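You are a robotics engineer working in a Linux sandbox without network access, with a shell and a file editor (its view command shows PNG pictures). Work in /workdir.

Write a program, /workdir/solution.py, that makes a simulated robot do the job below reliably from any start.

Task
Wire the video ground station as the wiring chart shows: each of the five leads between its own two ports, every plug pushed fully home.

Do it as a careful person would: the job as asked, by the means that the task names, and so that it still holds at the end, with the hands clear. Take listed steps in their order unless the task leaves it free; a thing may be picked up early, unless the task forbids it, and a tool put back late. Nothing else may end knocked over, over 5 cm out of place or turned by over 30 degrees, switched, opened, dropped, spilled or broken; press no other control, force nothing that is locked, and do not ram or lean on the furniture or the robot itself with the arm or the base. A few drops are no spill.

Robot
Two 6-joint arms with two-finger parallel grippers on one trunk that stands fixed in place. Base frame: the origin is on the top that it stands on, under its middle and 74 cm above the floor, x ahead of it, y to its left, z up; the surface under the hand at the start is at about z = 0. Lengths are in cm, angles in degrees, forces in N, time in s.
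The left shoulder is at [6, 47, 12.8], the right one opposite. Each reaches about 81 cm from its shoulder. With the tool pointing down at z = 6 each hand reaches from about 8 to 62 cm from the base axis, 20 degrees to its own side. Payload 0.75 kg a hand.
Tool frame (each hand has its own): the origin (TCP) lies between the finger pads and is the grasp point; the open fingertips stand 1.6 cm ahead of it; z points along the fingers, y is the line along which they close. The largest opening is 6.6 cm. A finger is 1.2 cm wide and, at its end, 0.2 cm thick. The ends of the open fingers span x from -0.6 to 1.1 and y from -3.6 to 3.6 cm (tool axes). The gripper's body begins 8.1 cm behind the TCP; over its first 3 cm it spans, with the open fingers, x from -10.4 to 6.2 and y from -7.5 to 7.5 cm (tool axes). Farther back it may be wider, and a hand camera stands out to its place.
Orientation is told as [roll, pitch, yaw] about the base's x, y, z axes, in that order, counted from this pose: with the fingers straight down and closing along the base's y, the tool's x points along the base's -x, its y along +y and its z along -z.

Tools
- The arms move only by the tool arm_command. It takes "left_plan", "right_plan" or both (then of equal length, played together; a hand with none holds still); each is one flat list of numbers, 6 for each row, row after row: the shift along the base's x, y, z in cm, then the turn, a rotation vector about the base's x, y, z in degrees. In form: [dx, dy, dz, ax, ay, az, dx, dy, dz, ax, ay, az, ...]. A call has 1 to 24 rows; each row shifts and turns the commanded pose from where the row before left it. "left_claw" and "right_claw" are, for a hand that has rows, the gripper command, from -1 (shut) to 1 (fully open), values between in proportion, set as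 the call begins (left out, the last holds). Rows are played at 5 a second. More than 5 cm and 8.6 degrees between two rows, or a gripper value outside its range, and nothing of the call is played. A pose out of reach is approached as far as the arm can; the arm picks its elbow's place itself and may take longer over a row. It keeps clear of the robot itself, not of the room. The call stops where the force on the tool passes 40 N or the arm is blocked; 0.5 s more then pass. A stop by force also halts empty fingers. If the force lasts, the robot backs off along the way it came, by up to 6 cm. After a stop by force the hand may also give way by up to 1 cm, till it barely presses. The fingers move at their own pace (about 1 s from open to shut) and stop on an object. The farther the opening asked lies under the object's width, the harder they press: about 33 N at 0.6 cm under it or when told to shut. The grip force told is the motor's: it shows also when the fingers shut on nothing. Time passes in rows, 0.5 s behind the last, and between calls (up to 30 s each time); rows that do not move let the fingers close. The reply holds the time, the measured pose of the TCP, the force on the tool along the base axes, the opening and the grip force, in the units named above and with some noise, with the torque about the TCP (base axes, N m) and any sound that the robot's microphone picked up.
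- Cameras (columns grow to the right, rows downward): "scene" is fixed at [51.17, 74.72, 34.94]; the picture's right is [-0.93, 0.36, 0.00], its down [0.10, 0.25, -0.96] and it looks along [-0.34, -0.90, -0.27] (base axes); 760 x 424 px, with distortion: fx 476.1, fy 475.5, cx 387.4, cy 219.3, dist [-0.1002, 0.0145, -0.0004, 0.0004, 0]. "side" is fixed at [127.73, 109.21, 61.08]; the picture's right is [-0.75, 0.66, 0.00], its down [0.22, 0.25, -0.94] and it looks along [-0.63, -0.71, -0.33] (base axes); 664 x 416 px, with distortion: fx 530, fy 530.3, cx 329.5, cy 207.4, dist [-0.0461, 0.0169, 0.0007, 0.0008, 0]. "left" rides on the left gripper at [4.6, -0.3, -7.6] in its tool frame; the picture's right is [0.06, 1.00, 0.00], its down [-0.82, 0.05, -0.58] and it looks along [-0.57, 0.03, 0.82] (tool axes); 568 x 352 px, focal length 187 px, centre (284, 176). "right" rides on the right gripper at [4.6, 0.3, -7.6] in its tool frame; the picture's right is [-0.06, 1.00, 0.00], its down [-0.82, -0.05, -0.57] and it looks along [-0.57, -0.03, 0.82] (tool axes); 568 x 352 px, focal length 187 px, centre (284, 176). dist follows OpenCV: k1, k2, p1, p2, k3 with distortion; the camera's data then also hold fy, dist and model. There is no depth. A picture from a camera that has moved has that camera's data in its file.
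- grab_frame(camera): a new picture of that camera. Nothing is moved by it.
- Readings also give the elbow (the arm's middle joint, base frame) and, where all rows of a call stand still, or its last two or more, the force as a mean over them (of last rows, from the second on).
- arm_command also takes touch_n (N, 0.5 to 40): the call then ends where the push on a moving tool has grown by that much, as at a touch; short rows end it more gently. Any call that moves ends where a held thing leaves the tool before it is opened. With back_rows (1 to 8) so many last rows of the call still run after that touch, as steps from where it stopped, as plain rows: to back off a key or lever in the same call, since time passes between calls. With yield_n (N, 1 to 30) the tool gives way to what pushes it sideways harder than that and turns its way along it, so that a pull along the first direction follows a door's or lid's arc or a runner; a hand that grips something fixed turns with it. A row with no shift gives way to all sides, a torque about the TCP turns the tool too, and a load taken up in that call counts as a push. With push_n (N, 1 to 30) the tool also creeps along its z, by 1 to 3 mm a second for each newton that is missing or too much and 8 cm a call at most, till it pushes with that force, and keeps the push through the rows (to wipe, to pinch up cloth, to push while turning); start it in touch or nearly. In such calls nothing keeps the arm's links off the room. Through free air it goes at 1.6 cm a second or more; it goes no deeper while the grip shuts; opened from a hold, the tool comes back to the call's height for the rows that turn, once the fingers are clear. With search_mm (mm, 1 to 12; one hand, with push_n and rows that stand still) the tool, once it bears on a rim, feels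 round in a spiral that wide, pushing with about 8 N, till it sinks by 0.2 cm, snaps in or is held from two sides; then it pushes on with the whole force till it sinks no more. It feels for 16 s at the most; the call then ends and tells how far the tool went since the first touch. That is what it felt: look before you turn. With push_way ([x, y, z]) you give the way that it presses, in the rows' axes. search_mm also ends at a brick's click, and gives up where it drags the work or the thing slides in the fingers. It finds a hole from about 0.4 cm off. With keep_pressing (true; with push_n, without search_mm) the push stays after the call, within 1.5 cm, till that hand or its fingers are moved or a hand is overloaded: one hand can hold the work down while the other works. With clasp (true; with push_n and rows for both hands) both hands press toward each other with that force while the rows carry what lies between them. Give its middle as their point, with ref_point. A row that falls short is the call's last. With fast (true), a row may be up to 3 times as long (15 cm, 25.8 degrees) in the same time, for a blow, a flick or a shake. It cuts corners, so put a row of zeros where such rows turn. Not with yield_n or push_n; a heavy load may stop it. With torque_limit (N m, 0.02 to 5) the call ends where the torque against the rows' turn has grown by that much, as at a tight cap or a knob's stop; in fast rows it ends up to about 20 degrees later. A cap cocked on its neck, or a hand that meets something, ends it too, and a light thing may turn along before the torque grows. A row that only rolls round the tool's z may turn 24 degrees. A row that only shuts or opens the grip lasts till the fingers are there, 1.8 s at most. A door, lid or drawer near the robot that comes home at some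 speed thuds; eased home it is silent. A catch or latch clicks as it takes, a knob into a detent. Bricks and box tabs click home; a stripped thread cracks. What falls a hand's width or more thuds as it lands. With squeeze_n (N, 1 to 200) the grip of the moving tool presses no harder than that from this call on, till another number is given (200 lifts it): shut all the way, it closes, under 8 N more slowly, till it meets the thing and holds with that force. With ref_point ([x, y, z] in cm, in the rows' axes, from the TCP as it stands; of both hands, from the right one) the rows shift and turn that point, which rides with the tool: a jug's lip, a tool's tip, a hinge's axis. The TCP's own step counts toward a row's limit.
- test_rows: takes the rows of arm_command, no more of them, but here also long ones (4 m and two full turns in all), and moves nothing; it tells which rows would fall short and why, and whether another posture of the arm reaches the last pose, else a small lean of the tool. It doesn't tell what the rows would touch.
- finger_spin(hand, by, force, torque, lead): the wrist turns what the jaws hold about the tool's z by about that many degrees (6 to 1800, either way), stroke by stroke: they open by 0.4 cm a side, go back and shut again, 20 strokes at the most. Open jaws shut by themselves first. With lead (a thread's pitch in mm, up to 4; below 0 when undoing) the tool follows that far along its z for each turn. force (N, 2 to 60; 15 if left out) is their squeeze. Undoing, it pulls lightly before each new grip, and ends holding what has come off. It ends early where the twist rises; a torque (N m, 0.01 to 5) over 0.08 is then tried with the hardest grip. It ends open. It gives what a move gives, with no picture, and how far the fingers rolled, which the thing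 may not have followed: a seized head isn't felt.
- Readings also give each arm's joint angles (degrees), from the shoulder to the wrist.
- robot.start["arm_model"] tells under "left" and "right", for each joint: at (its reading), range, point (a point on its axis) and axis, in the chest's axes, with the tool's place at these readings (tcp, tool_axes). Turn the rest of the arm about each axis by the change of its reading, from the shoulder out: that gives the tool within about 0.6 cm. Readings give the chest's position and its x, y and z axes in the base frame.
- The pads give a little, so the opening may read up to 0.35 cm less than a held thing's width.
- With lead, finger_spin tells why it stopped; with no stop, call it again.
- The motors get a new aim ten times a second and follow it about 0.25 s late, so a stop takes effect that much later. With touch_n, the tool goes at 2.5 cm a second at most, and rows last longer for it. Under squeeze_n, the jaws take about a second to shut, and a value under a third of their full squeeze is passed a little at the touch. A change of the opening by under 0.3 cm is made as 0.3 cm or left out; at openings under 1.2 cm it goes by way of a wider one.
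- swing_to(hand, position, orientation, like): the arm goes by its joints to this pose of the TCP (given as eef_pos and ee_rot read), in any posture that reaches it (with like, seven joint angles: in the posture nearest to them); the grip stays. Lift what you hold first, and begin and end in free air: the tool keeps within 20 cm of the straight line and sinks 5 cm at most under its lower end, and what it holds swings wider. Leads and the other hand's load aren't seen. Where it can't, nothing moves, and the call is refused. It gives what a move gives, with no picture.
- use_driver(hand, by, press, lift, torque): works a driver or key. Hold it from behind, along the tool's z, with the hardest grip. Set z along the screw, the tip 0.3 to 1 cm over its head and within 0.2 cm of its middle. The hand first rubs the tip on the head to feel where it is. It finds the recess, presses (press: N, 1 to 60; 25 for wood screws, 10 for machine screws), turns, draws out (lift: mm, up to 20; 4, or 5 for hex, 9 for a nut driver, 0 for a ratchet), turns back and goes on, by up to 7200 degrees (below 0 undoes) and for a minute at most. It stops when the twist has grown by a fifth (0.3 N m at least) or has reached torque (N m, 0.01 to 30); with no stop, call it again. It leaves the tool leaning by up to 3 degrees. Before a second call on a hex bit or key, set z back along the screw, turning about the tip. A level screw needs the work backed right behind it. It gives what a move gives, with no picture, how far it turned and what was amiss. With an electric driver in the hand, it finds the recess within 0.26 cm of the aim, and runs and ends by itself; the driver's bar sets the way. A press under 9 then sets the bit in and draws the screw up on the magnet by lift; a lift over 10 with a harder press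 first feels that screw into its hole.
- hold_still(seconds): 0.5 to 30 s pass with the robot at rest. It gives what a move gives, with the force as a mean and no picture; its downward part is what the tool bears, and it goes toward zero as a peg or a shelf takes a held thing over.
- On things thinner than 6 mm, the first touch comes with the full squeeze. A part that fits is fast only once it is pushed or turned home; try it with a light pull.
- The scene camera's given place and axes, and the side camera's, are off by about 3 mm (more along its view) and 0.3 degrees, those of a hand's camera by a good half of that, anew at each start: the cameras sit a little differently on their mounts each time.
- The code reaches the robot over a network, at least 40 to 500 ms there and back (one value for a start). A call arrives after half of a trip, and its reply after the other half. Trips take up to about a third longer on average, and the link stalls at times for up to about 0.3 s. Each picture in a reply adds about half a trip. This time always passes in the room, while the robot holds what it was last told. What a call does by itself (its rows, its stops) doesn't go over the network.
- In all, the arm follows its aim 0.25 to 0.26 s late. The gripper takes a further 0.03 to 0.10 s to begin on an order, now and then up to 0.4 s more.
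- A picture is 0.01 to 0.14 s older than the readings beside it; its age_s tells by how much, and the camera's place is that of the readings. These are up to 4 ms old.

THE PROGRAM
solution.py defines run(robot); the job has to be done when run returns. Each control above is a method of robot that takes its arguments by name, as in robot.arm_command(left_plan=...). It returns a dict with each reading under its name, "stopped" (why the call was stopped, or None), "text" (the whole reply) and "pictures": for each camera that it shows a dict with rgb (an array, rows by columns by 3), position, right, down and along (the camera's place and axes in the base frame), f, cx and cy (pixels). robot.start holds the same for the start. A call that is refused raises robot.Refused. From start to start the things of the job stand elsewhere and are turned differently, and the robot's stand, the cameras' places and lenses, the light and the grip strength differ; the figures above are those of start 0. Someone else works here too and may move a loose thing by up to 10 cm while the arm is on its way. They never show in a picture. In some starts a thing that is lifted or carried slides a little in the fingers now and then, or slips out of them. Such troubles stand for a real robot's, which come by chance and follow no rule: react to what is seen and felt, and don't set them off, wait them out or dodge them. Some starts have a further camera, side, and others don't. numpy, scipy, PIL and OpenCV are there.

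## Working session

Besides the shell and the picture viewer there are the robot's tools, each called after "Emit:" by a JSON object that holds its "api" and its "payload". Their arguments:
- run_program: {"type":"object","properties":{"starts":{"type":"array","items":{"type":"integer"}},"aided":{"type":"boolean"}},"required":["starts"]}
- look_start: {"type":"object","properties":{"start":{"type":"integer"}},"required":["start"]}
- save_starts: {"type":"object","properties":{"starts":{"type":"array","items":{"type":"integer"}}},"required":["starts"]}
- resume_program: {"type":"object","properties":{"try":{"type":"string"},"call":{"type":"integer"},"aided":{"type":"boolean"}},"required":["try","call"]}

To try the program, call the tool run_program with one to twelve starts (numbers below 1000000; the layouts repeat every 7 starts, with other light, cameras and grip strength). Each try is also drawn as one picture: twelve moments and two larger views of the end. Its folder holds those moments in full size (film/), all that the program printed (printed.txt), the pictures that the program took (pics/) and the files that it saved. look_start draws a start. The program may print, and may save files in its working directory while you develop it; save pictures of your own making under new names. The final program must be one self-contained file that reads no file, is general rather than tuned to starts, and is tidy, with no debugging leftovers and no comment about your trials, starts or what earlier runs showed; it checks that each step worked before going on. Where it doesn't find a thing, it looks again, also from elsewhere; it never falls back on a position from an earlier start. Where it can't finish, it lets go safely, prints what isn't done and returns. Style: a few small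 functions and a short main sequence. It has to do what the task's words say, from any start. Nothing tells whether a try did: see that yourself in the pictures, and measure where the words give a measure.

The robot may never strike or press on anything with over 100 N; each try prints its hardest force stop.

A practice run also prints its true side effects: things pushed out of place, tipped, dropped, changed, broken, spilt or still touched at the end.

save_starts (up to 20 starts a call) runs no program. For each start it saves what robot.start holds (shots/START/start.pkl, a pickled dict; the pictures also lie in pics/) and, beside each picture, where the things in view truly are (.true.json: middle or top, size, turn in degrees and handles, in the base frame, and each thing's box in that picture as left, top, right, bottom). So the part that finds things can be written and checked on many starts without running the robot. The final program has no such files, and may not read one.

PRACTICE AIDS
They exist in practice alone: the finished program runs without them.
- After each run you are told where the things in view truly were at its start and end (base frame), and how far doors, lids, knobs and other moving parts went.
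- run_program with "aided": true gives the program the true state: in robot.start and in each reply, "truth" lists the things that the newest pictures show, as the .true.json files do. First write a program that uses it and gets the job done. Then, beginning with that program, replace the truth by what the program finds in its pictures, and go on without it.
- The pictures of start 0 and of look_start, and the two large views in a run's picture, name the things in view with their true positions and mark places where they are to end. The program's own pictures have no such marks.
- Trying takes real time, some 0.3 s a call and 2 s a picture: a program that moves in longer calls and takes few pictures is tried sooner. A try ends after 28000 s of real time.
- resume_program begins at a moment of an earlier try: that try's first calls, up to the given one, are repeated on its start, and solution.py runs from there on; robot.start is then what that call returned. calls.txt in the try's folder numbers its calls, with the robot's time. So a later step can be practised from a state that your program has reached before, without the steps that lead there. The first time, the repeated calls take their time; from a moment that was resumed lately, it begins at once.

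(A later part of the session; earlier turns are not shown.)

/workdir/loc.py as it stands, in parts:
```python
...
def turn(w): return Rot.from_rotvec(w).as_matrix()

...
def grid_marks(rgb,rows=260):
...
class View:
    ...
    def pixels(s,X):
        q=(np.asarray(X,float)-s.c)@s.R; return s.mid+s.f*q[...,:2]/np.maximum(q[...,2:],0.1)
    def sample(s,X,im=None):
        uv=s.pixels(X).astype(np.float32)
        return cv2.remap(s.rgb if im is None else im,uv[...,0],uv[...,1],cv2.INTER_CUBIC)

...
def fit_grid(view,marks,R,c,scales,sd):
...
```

View /workdir/v/a.png

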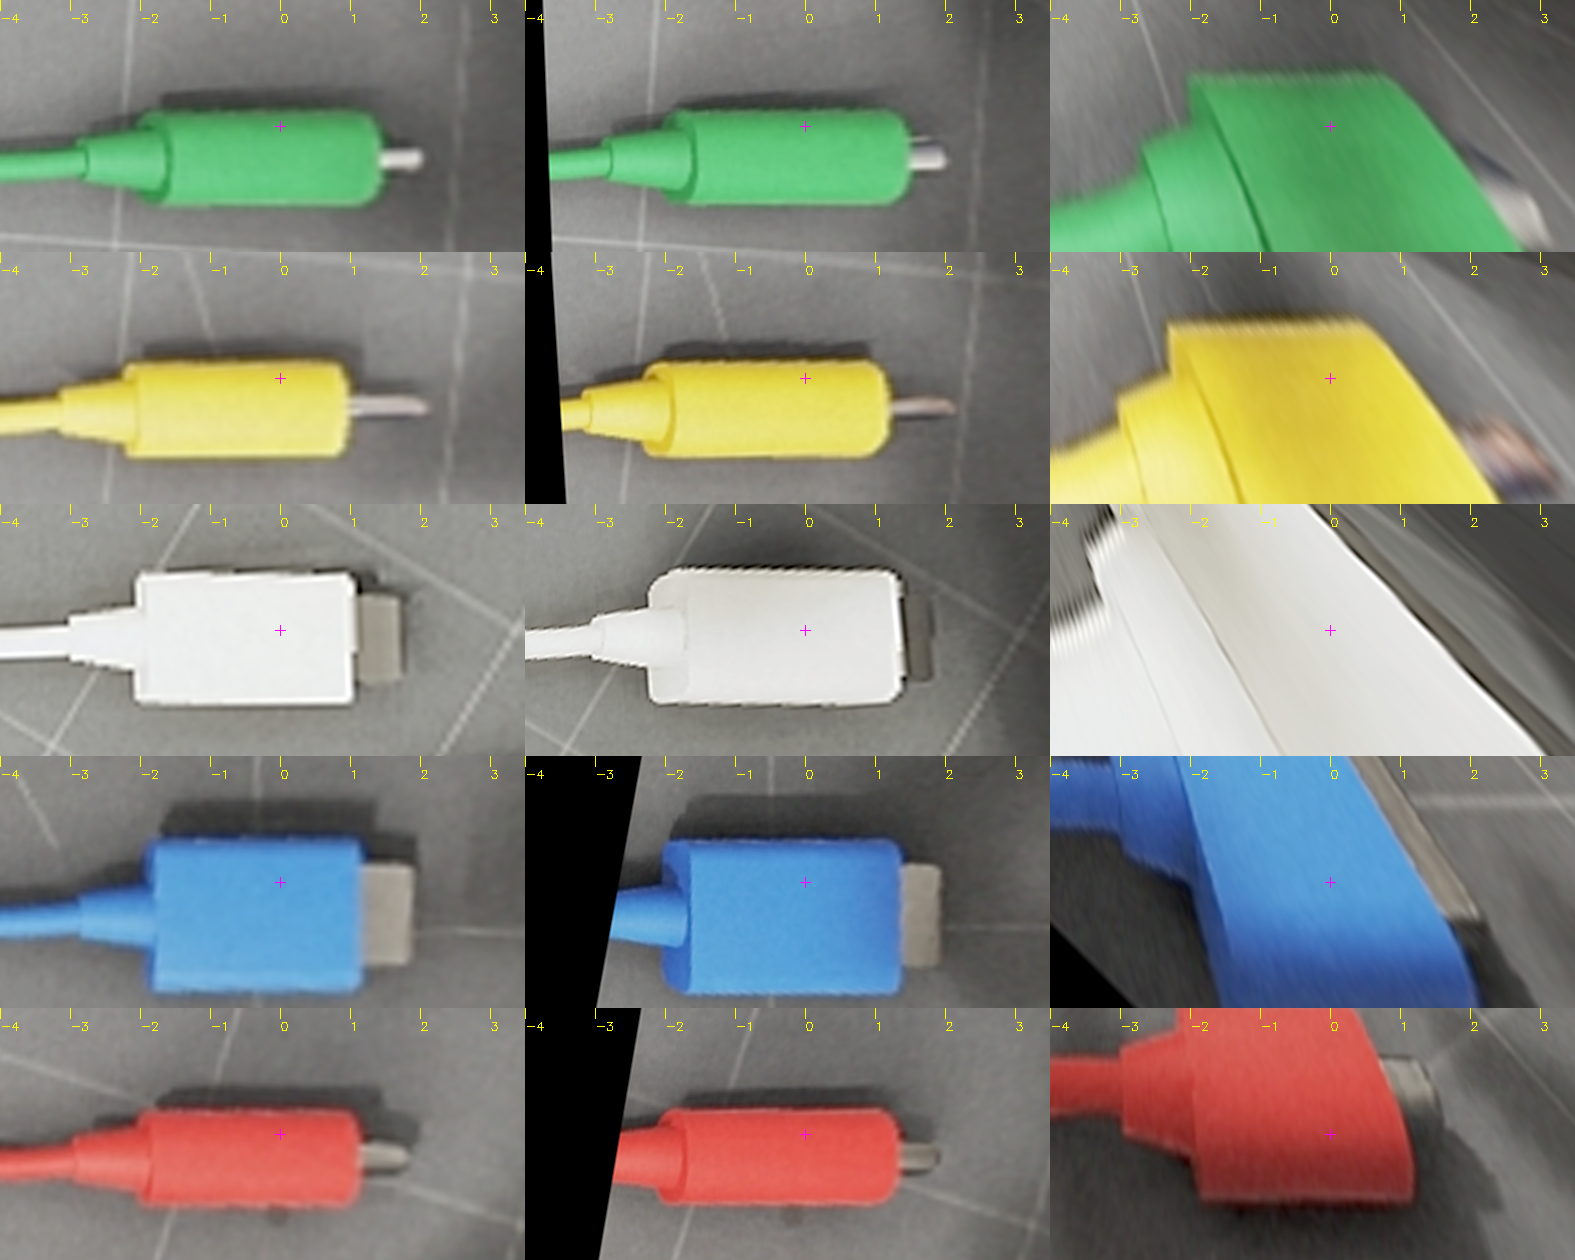

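```bash
cd /workdir; cat > plug.py <<'EOF'
from loc import *
from collections import namedtuple
Shape=namedtuple('Shape','width height corner pin hue')
BODY,RELIEF=2.8,1.0
SHAPES={'white':Shape(1.8,1.1,0.2,0.9,None),'red':Shape(1.3,1.3,0.65,1.0,2),'blue':Shape(2.1,1.2,0.2,0.9,212),
        'yellow':Shape(1.3,1.3,0.65,1.4,52),'green':Shape(1.3,1.3,0.65,1.0,135)}
def ring(x,width,height,corner):
    a=(np.arange(24)+0.5)*np.pi/12
    return np.c_[x+0*a,np.sign(np.cos(a))*(width/2-corner)+corner*np.cos(a),np.sign(np.sin(a))*(height/2-corner)+corner*np.sin(a)]
def solids(sh):
    return [np.r_[ring(BODY/2,*sh[:3]),ring(-BODY/2,*sh[:3])],np.r_[ring(-BODY/2,.86,.86,.43),ring(-BODY/2-RELIEF,.6,.6,.3)],
            np.r_[ring(-BODY/2-RELIEF,.44,.44,.22),ring(-BODY/2-RELIEF-.5,.44,.44,.22)]]
SOLIDS={k:solids(s) for k,s in SHAPES.items()}
def heading(deg): return turn([0,0,np.radians(deg)])

def tint(view,colour):
    im=cv2.GaussianBlur(view.rgb.astype(np.float32),(0,0),0.6)/view.grey
    h,s,v=cv2.split(cv2.cvtColor(im.astype(np.float32),cv2.COLOR_RGB2HSV))
    ramp=lambda x,a,b:np.clip((x-a)/(b-a),0,1)
    hue=SHAPES[colour].hue
    if hue is None: return ramp(v,1.15,1.6)*ramp(s,0.3,0.2)
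    return ramp(np.abs((h-hue+180)%360-180),*( (16,10) if hue<90 else (35,20)))*ramp(s,0.3,0.55)*ramp(v,0.1,0.2)

def outline(view,colour,R,p,gap=1.5):
    parts=SOLIDS[colour]
    px=[view.pixels(P@R.T+p).astype(np.float32) for P in parts]
    hulls=[cv2.convexHull(q,returnPoints=False)[:,0] for q in px]
    X,N=[],[]
    for k in (0,1):
        a,b=hulls[k],np.roll(hulls[k],-1)
        e=px[k][b]-px[k][a]; size=np.linalg.norm(e,axis=1)+1e-9; run=np.r_[0,np.cumsum(size)]
        s=np.arange(0,run[-1],max(gap,run[-1]/150)); i=np.searchsorted(run,s,'right')-1; t=((s-run[i])/size[i])[:,None]
        uv=px[k][a[i]]+t*e[i]; keep=np.ones(len(s),bool)
        for j in {0,1,2}-{k}:
            q=px[j][hulls[j]]; g=np.roll(q,-1,0)-q; m=np.c_[g[:,1],-g[:,0]]/(np.linalg.norm(g,axis=1)[:,None]+1e-9)
            keep&=(uv@m.T-(q*m).sum(1)).max(1)>1.0
        X.append((parts[k][a[i]]*(1-t)+parts[k][b[i]]*t)[keep]); N.append((np.c_[e[:,1],-e[:,0]]/size[:,None])[i][keep])
    return np.vstack(X),np.vstack(N)
def across(im,uv,n,t):
    q=(uv[:,None]+np.asarray(t)[None,:,None]*n[:,None]).astype(np.float32)
    return cv2.remap(im,q[...,0],q[...,1],cv2.INTER_LINEAR)
def match(view,mask,colour,R,p,reach=1.5):
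    X,n=outline(view,colour,R,p)
    m=across(mask,view.pixels(X@R.T+p),n,[-reach,reach])
    return (m[:,0]-m[:,1]).mean()

def fit_plug(views,colour,R0,p0,sd,start=None,reaches=(5,4,3,2,2,2,2)):
    R,p=start or (R0,p0)
    masks=[tint(v,colour) for v in views]; tones=[v.rgb.astype(np.float32) for v in views]
    prior=np.diag(1/np.square(sd))
    for reach in reaches:
        H=prior.copy(); g=-prior@np.r_[Rot.from_matrix(R0.T@R).as_rotvec(),(p-p0)@R0]; good=[]
        for view,mask,tone in zip(views,masks,tones):
            X,n=outline(view,colour,R,p); uv=view.pixels(X@R.T+p)
            t=np.arange(-reach,reach+.1,.25)
            step=np.linalg.norm(across(tone,uv,n,t+.75)-across(tone,uv,n,t-.75),axis=2)
            gate=np.clip(across(mask,uv,n,t-2)-across(mask,uv,n,t+2),0,1)
            s=step*np.minimum(gate*2,1); top=s.max(1,keepdims=True)+1e-6
            near=np.maximum(s/top-0.6,0)*(np.abs(t-t[s.argmax(1)][:,None])<1.6)+1e-9
            r=(near*t).sum(1)/near.sum(1)
            J=np.array([((view.pixels((X@turn(e[:3]).T+e[3:])@R.T+p)-uv)*n).sum(1) for e in np.eye(6)*1e-3]).T/1e-3
            w=np.minimum(top[:,0]/25,1)/(1+(r/(0.4*reach))**2)**2
            H+=(J.T*w)@J; g+=(J.T*w)@r; good.append(w.mean())
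            view.edge=(uv,n,r,w)
        e=np.linalg.solve(H,g); R,p=R@turn(e[:3]),p+R@e[3:]
    return R,p,min(good),H

LYING=(.01,.02,.5,.5,.5,.05)
def find_plugs(view,colour,xmin=13.5):
    mask=tint(view,colour); z=SHAPES[colour].height/2
    y,x=np.meshgrid(np.arange(-48,48,.1),np.arange(xmin,46,.1))
    top=view.sample(np.dstack([x,y,z+0*x]),mask)>0.5
    depth=cv2.GaussianBlur(ndi.distance_transform_edt(top)*.1,(0,0),4)
    peaks=np.argwhere((depth==ndi.maximum_filter(depth,19))&(depth>0.25))
    found=[]
    for i,j in sorted(peaks,key=lambda k:-depth[tuple(k)])[:8]:
        c=np.array([x[i,j],y[i,j],z])
        tries=[(heading(a),c+heading(a)[:,0]*s) for a in range(0,360,12) for s in (-.4,.2,.8)]
        R,p=max(tries,key=lambda t:match(view,mask,colour,*t,reach=2.5))
        fits=[fit_plug([view],colour,Q,p,LYING)[:3] for Q in (R,R@heading(180))]
        R,p,good=max(fits,key=lambda f:f[2])
        if good>0.4 and all(np.linalg.norm(p-q[1])>1.2 for q in found): found.append((R,p,good))
    return found
def set_grey(v):
    y,x=np.meshgrid(np.arange(-35,35,.5),np.arange(15,36,.5)); X=np.dstack([x,y,0*x]); uv=v.pixels(X)
    ok=(uv[...,0]>0)&(uv[...,0]<567)&(uv[...,1]>0)&(uv[...,1]<125)
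    v.grey=np.median(v.sample(X)[ok],0)
def overlay(v,colour,R,p,sc=5,half=45):
    c=v.pixels(p).round().astype(int); M=np.float32([[sc,0,-sc*(c[0]-half)],[0,sc,-sc*(c[1]-half)]])
    im=cv2.warpAffine(v.rgb,M,(2*half*sc,2*half*sc),flags=cv2.INTER_CUBIC); im=(255*(im/255)**0.7).astype(np.uint8)
    X,n=outline(v,colour,R,p)
    for q in v.pixels(np.r_[X,[[BODY/2+SHAPES[colour].pin,0,0]]]@R.T+p): cv2.circle(im,tuple(((q-c+half)*sc).round().astype(int).tolist()),1,(255,0,255),-1)
    return im
EOF
cat > t5.py <<'EOF'
from dev import *; from plug import *
import time
np.set_printoptions(precision=2,suppress=True,linewidth=200)
V=pickle.load(open('views.pkl','rb'))
res={};ims=[];t0=time.time();n=0
for run in ('004_start4','004_start5'):
  for i,v in enumerate(V[run]):
    set_grey(v)
    if i not in (0,3,9,12,13,14,15,16,18,21,27,28,29,30,31,32): continue
    for col in SHAPES:
        n+=1
        for R,p,g in find_plugs(v,col):
            T=[t for t in V[run][0].truth if t['name']==col+' plug']
            t=min(T,key=lambda t:np.linalg.norm(p-t['centre'])); c=p+R[:,0]*(SHAPES[col].pin-RELIEF)/2
            e=np.r_[c-t['centre'],(np.degrees(np.arctan2(R[1,0],R[0,0]))-t['yaw']-90+180)%360-180,g,np.linalg.norm(p-v.c)]
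            res.setdefault(col,[]).append(e)
            if abs(e[3])>4 or np.linalg.norm(e[:2]-.5)>.3: print('bad',run,i,col,e,v.pixels(p))
            if e[5]<13 and run=='004_start5': ims.append(overlay(v,col,R,p,4,40))
print((time.time()-t0)/n)
for col,e in res.items():
    e=np.array(e); e=e[e[:,5]<20]; print(col,len(e),np.median(e,0),np.median(np.abs(e-np.median(e,0)),0)*1.5)
ims=ims[:15]; ims+=[ims[0]*0]*(15-len(ims))
cv2.imwrite('v/a.png',np.vstack([np.hstack(ims[i:i+5]) for i in (0,5,10)])[...,::-1])
EOF
rm v/a.png; python3 t5.py
```

```text
bad 004_start4 3 yellow [   0.8     0.58    0.08 -179.68    0.49   13.79] [332.49  21.45]
bad 004_start4 13 blue [-0.15  0.68 -0.04 80.98  0.41 40.41] [482.12 226.13]
bad 004_start4 14 red [ 0.21  0.53  0.05  5.61  0.49 30.68] [367.93 232.62]
bad 004_start4 14 blue [ 0.31  0.21  0.    2.    0.53 41.41] [327.85 251.39]
bad 004_start4 18 white [ 0.44  0.73  0.05 -8.1   0.42 32.2 ] [182.82 138.53]
bad 004_start4 18 green [  2.76  -0.58   0.04 -24.6    0.46  53.85] [  6.82 170.93]
bad 004_start4 29 white [  11.3    23.33    0.04 -100.03    0.41   55.12] [128.99 234.16]
bad 004_start4 29 yellow [ 2.34  1.42  0.05 29.22  0.43 40.3 ] [150.1 220.3]
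bad 004_start4 32 white [ -0.5    2.2    0.07 171.93   0.41  28.02] [276.2  210.95]
bad 004_start4 32 yellow [ 0.46  0.89  0.04 -3.4   0.71 37.53] [233.39 228.96]
bad 004_start4 32 green [  0.62   0.93   0.04 171.84   0.48  50.96] [243.06 243.46]
bad 004_start4 32 green [   0.68   -0.07    0.04 -122.03    0.56   55.52] [233.51 246.77]
bad 004_start5 12 red [ 0.53  0.42 -0.05 -4.37  0.43 26.45] [532.07 167.23]
bad 004_start5 14 red [ 0.38  0.23 -0.05 -9.71  0.8  27.57] [342.64 215.08]
bad 004_start5 14 red [  -0.47    0.1     0.05 -174.43    0.63   32.89] [354.11 226.29]
bad 004_start5 18 green [ 0.89  0.34  0.05  2.81  0.4  54.45] [ 70.35 175.59]
bad 004_start5 27 white [ -5.45  15.98   0.05 155.65   0.41  51.19] [ 10.48 230.61]
bad 004_start5 29 white [  9.2   16.9    0.03 -17.83   0.45  52.39] [223.87 233.35]
bad 004_start5 29 yellow [   1.24    1.16    0.04 -103.19    0.45   49.5 ] [243.23 232.62]
bad 004_start5 29 green [ 0.75  0.92  0.05 40.27  0.55 59.86] [253.68 240.29]
bad 004_start5 29 green [  0.65   0.31   0.04 131.45   0.7   65.41] [252.16 243.17]
bad 004_start5 30 blue [ 1.27  0.47 -0.03 -0.55  0.46 14.89] [375.49 111.17]
bad 004_start5 32 white [ 12.01  24.51   0.06 166.29   0.46  49.42] [207.13 230.41]
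bad 004_start5 32 white [ 3.65 18.76  0.04 -4.97  0.52 44.29] [247.07 227.42]
bad 004_start5 32 red [ 0.46  0.41 -0.03  4.58  0.46 14.45] [309.47 131.61]
bad 004_start5 32 yellow [ 0.52  0.86  0.04 -8.43  0.42 39.14] [248.37 222.05]
bad 004_start5 32 yellow [ 0.48  0.77  0.05 -5.86  0.6  33.05] [250.93 212.95]
bad 004_start5 32 green [ 0.51  0.79  0.05 48.8   0.48 49.44] [258.65 232.86]
bad 004_start5 32 green [   0.91   -0.31    0.05 -105.36    0.51   54.38] [254.89 236.46]
0.13948277086019517
red 9 [ 0.44  0.48  0.08  0.43  0.53 15.  ] [0.06 0.07 0.03 1.08 0.1  1.22]
yellow 9 [ 0.54  0.51  0.08  0.06  0.6  12.73] [0.05 0.03 0.04 0.81 0.22 2.36]
green 5 [ 0.4   0.53  0.06 -0.27  0.52 15.64] [0.02 0.04 0.01 0.78 0.08 2.07]
white 7 [ 0.49  0.45  0.05 -0.07  0.84 14.75] [0.05 0.06 0.02 0.62 0.03 2.81]
blue 20 [ 0.48  0.47 -0.01  0.2   0.76 14.75] [0.02 0.05 0.03 0.27 0.11 2.78]
```

View /workdir/v/a.png

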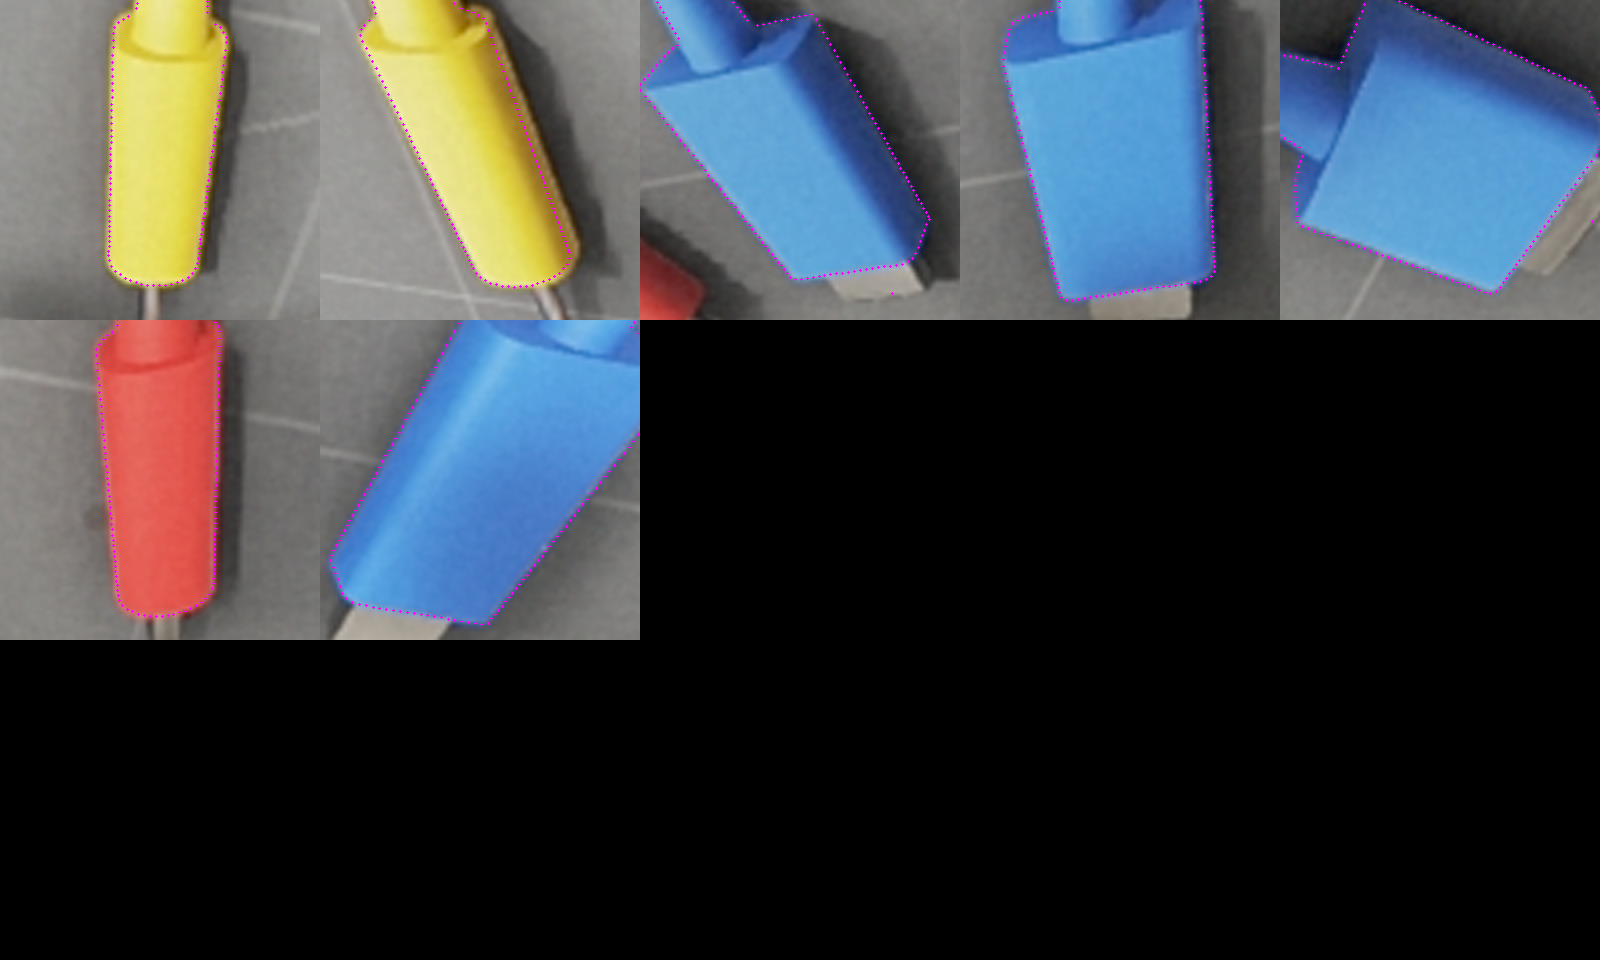

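```bash
cd /workdir; cat > t6.py <<'EOF'
from dev import *; import plug; from plug import *
from scipy.optimize import least_squares
np.set_printoptions(precision=3,suppress=True,linewidth=200)
V=pickle.load(open('views.pkl','rb'))
for col,sh in SHAPES.items():
    obs=[]; poses=[]
    for run in ('004_start4','004_start5'):
        for v in V[run]: set_grey(v)
        for t in [t for t in V[run][0].truth if t['name']==col+' plug']:
            R=heading(t['yaw']+90); p=np.array(t['centre'])+[.48,.48,0]-R[:,0]*(sh.pin-1)/2; p[2]=sh.height/2
            vs=[]
            for v in V[run]:
                q=v.pixels(np.vstack(SOLIDS[col])@R.T+p)
                if q[:,0].min()>3 and q[:,0].max()<564 and q[:,1].min()>3 and q[:,1].max()<128 and np.linalg.norm(v.c-p)<30: vs.append(v)
            if len(vs)<2: continue
            R,p,g,H=fit_plug(vs,col,R,p,LYING)
            for v in vs:
                uv,n,r,w=v.edge; k=w>0.15
                obs.append((len(poses),v,(uv+r[:,None]*n)[k],n[k],w[k],v.hand+run))
            poses.append((R,p))
    cams=sorted({o[5] for o in obs})
    def res(x):
        L,w0,w1,h0,h1,cr,r0,r1,Lr=x[:9]
        if sh.corner>.5: rings=[ring(L/2,w1,w1,w1/2),ring(-L/2,w0,w0,w0/2)]
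        else: rings=[ring(L/2,w1,h1,cr),ring(-L/2,w0,h0,cr)]
        parts=[np.vstack(rings),np.r_[ring(-L/2,r0,r0,r0/2),ring(-L/2-Lr,r1,r1,r1/2)]]
        out=[]
        for i,v,q,n,w,cam in obs:
            e=x[9+len(cams)+4*i:][:4]; R,p=poses[i]; R=heading(e[3])@R; p=p+e[:3]
            ds=[]
            for P in parts:
                h=v.pixels(P@R.T+p); h=h[cv2.convexHull(h.astype(np.float32),returnPoints=False)[:,0]]
                g=np.roll(h,-1,0)-h; m=np.c_[g[:,1],-g[:,0]]/np.linalg.norm(g,axis=1)[:,None]
                ds.append((q@m.T-(h*m).sum(1)).max(1))
            out.append((np.minimum(*ds)-x[9+cams.index(cam)])*np.sqrt(w))
        return np.r_[np.concatenate(out),(x[:9]-x0[:9])*1]
    x0=np.r_[2.8,sh.width,sh.width,sh.height,sh.height,.2,.86,.6,1,np.zeros(len(cams)+4*len(poses))]
    s=least_squares(res,x0,loss='soft_l1',f_scale=.3,diff_step=None,max_nfev=25)
    print(col,len(obs),'L w0 w1 h0 h1 cr r0 r1 Lr',s.x[:9],'bloom',s.x[9:9+len(cams)],'z',[round(p[2]+s.x[9+len(cams)+4*i+2],3) for i,(R,p) in enumerate(poses)],'rms',np.sqrt(np.mean(s.fun**2)))
EOF
time python3 t6.py
```

```text
white 20 L w0 w1 h0 h1 cr r0 r1 Lr [2.793 1.784 1.768 1.04  1.05  0.267 0.889 0.58  1.004] bloom [0.386 0.388 0.367] z [np.float64(0.541), np.float64(0.544), np.float64(0.542)] rms 0.14205387611999482
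red 2 L w0 w1 h0 h1 cr r0 r1 Lr [2.822 1.429 1.439 1.3   1.3   0.2   0.966 0.626 1.004] bloom [-0.321] z [np.float64(0.674)] rms 0.15938372222883732
blue 14 L w0 w1 h0 h1 cr r0 r1 Lr [2.82  2.135 2.133 1.238 1.239 0.304 0.926 0.632 0.983] bloom [-0.162 -0.107] z [np.float64(0.603), np.float64(0.604), np.float64(0.584), np.float64(0.577)] rms 0.16291434482467237
yellow 5 L w0 w1 h0 h1 cr r0 r1 Lr [2.855 1.493 1.516 1.3   1.3   0.2   1.027 0.71  1.005] bloom [-1.551 -1.231] z [np.float64(0.729), np.float64(0.615)] rms 0.16159063224789327
green 18 L w0 w1 h0 h1 cr r0 r1 Lr [2.799 1.344 1.35  1.3   1.3   0.2   0.877 0.585 1.018] bloom [-0.114 -0.168] z [np.float64(0.687), np.float64(0.665), np.float64(0.712), np.float64(0.547)] rms 0.21822397916338523
real	0m3.345s
user	0m4.542s
sys	0m0.198s
```

```bash
cd /workdir; cat > t7.py <<'EOF'
from dev import *; import loc; from plug import *
from scipy.optimize import minimize
np.set_printoptions(precision=3,suppress=True,linewidth=200)
V=pickle.load(open('views.pkl','rb'))
loc.GRID0[:]=(0.5,2.0); loc.MAT[0,0]=13.7
PORTS=[(-23.9,'h'),(-18.9,'b'),(-12.1,'h'),(-7.7,'u'),(-3.6,'j'),(1.2,'b'),(5.4,'u'),(9.6,'b'),(14.5,'j'),(18.7,'j'),(22.9,'b')]
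SZ={'h':(1.6,.65,.02),'u':(1.36,.61,.02),'b':(.72,.72,.36),'j':(.52,.52,.26)}
def rim(k,g):
    w,h,c=SZ[k]
    if c>.1: a=np.arange(32)*np.pi/16; return np.c_[0*a,(w/2+g)*np.cos(a),(w/2+g)*np.sin(a)]
    t=np.linspace(-1,1,10); o=np.ones(10)
    return np.c_[np.zeros(40),np.r_[t,t,o,-o]*(w/2+g),np.r_[o,-o,t,t]*(h/2+g)]
for half in (0,0.5):
  print('half',half); ims=[]
  for run in ('004_start4','004_start5'):
    vs=[v for v in V[run] if v.R[0,2]<-0.8 and v.c[0]<30]
    tot=0
    for v in vs:
        if not half: v.c=v.c-[.5,.5,0]; v.g=np.sqrt(v.rgb.mean(2).astype(np.float32)+10); v.marks=grid_marks(v.rgb)
        v.mid=np.array([284.,176])-half
        sc,v.R,v.c,*_=fit_grid(v,v.marks,v.R,v.c,(1.5,1,1,.7,.7,.7,.7,.7,.7),(.06,)*3+(1.,)*3); tot+=sc
    out=[];row=[]
    for y,k in PORTS:
        P=np.array([12.48,y,3.56])
        see=[v for v in vs if (lambda q:abs(q[0]-284)<18+0.55*(q[1]-80) and q[1]<340)(v.pixels(P))]
        def sc(P,vv): return -sum(ndi.map_coordinates(v.g,v.pixels(P+np.r_[rim(k,0),rim(k,-.12),rim(k,.12)]).T[::-1],order=3).reshape(3,-1).mean(1)@[1,-.5,-.5] for v in vv)
        ind=np.array([minimize(lambda e:sc(P+np.r_[0,e],[v]),[0,0],method='Nelder-Mead',options=dict(initial_simplex=[[0,0],[.03,0],[0,.03]],xatol=.002)).x for v in see])
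        out.append(np.r_[y+np.median(ind[:,0]),3.56+np.median(ind[:,1]),ind.std(0),len(see)])
        v=min(see,key=lambda v:np.linalg.norm(v.c-P)); a,b=np.meshgrid(np.arange(-1.2,1.2,1/60),np.arange(1,-1,-1/60))
        row.append((255*(v.sample(np.dstack([P[0]+0*a,y+a,3.56+b]))/255)**.6).astype(np.uint8))
    print(run,tot); print(np.array(out).T); ims.append(np.hstack(row))
cv2.imwrite('v/a.png',np.vstack(ims)[...,::-1])
EOF
rm v/a.png; time python3 t7.py
```

```text
half 0
004_start4 19494.025828383245
[[-23.919 -18.92  -12.136  -7.731  -3.629   1.184   5.379   9.589  14.484  18.671  22.871]
 [  3.583   3.576   3.581   3.587   3.582   3.582   3.588   3.584   3.59    3.584   3.587]
 [  0.014   0.008   0.011   0.013   0.005   0.011   0.008   0.015   0.005   0.011   0.002]
 [  0.01    0.013   0.009   0.004   0.006   0.004   0.004   0.007   0.004   0.004   0.   ]
 [  4.      3.      2.      3.      4.      4.      2.      3.      2.      4.      2.   ]]
004_start5 22148.39860292473
[[-23.911 -18.917 -12.115  -7.715  -3.627   1.184   5.383   9.572  14.484  18.661  22.875]
 [  3.586   3.584   3.584   3.583   3.575   3.584   3.583   3.585   3.579   3.585   3.585]
 [  0.005   0.013   0.009   0.014   0.018   0.01    0.003   0.009   0.011   0.016   0.011]
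 [  0.001   0.002   0.002   0.004   0.01    0.005   0.004   0.01    0.009   0.004   0.009]
 [  2.      3.      3.      3.      5.      6.      3.      4.      3.      3.      3.   ]]
half 0.5
004_start4 19624.133447000993
[[-23.93  -18.935 -12.146  -7.739  -3.638   1.17    5.368   9.576  14.472  18.661  22.86 ]
 [  3.586   3.58    3.584   3.589   3.585   3.583   3.589   3.585   3.59    3.585   3.587]
 [  0.011   0.001   0.013   0.009   0.005   0.008   0.006   0.011   0.003   0.006   0.003]
 [  0.01    0.001   0.009   0.004   0.005   0.004   0.004   0.006   0.003   0.004   0.003]
 [  4.      2.      2.      3.      4.      4.      2.      3.      2.      4.      2.   ]]
004_start5 22289.001880672186
[[-23.92  -18.926 -12.132  -7.729  -3.633   1.17    5.372   9.559  14.47   18.654  22.864]
 [  3.59    3.588   3.588   3.585   3.581   3.587   3.584   3.586   3.58    3.585   3.582]
 [  0.004   0.008   0.005   0.014   0.014   0.01    0.004   0.003   0.006   0.011   0.009]
 [  0.      0.002   0.003   0.004   0.009   0.004   0.002   0.008   0.007   0.004   0.008]
 [  2.      3.      3.      3.      5.      6.      3.      4.      3.      3.      3.   ]]
real	0m23.904s
user	0m23.455s
sys	0m0.187s
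```

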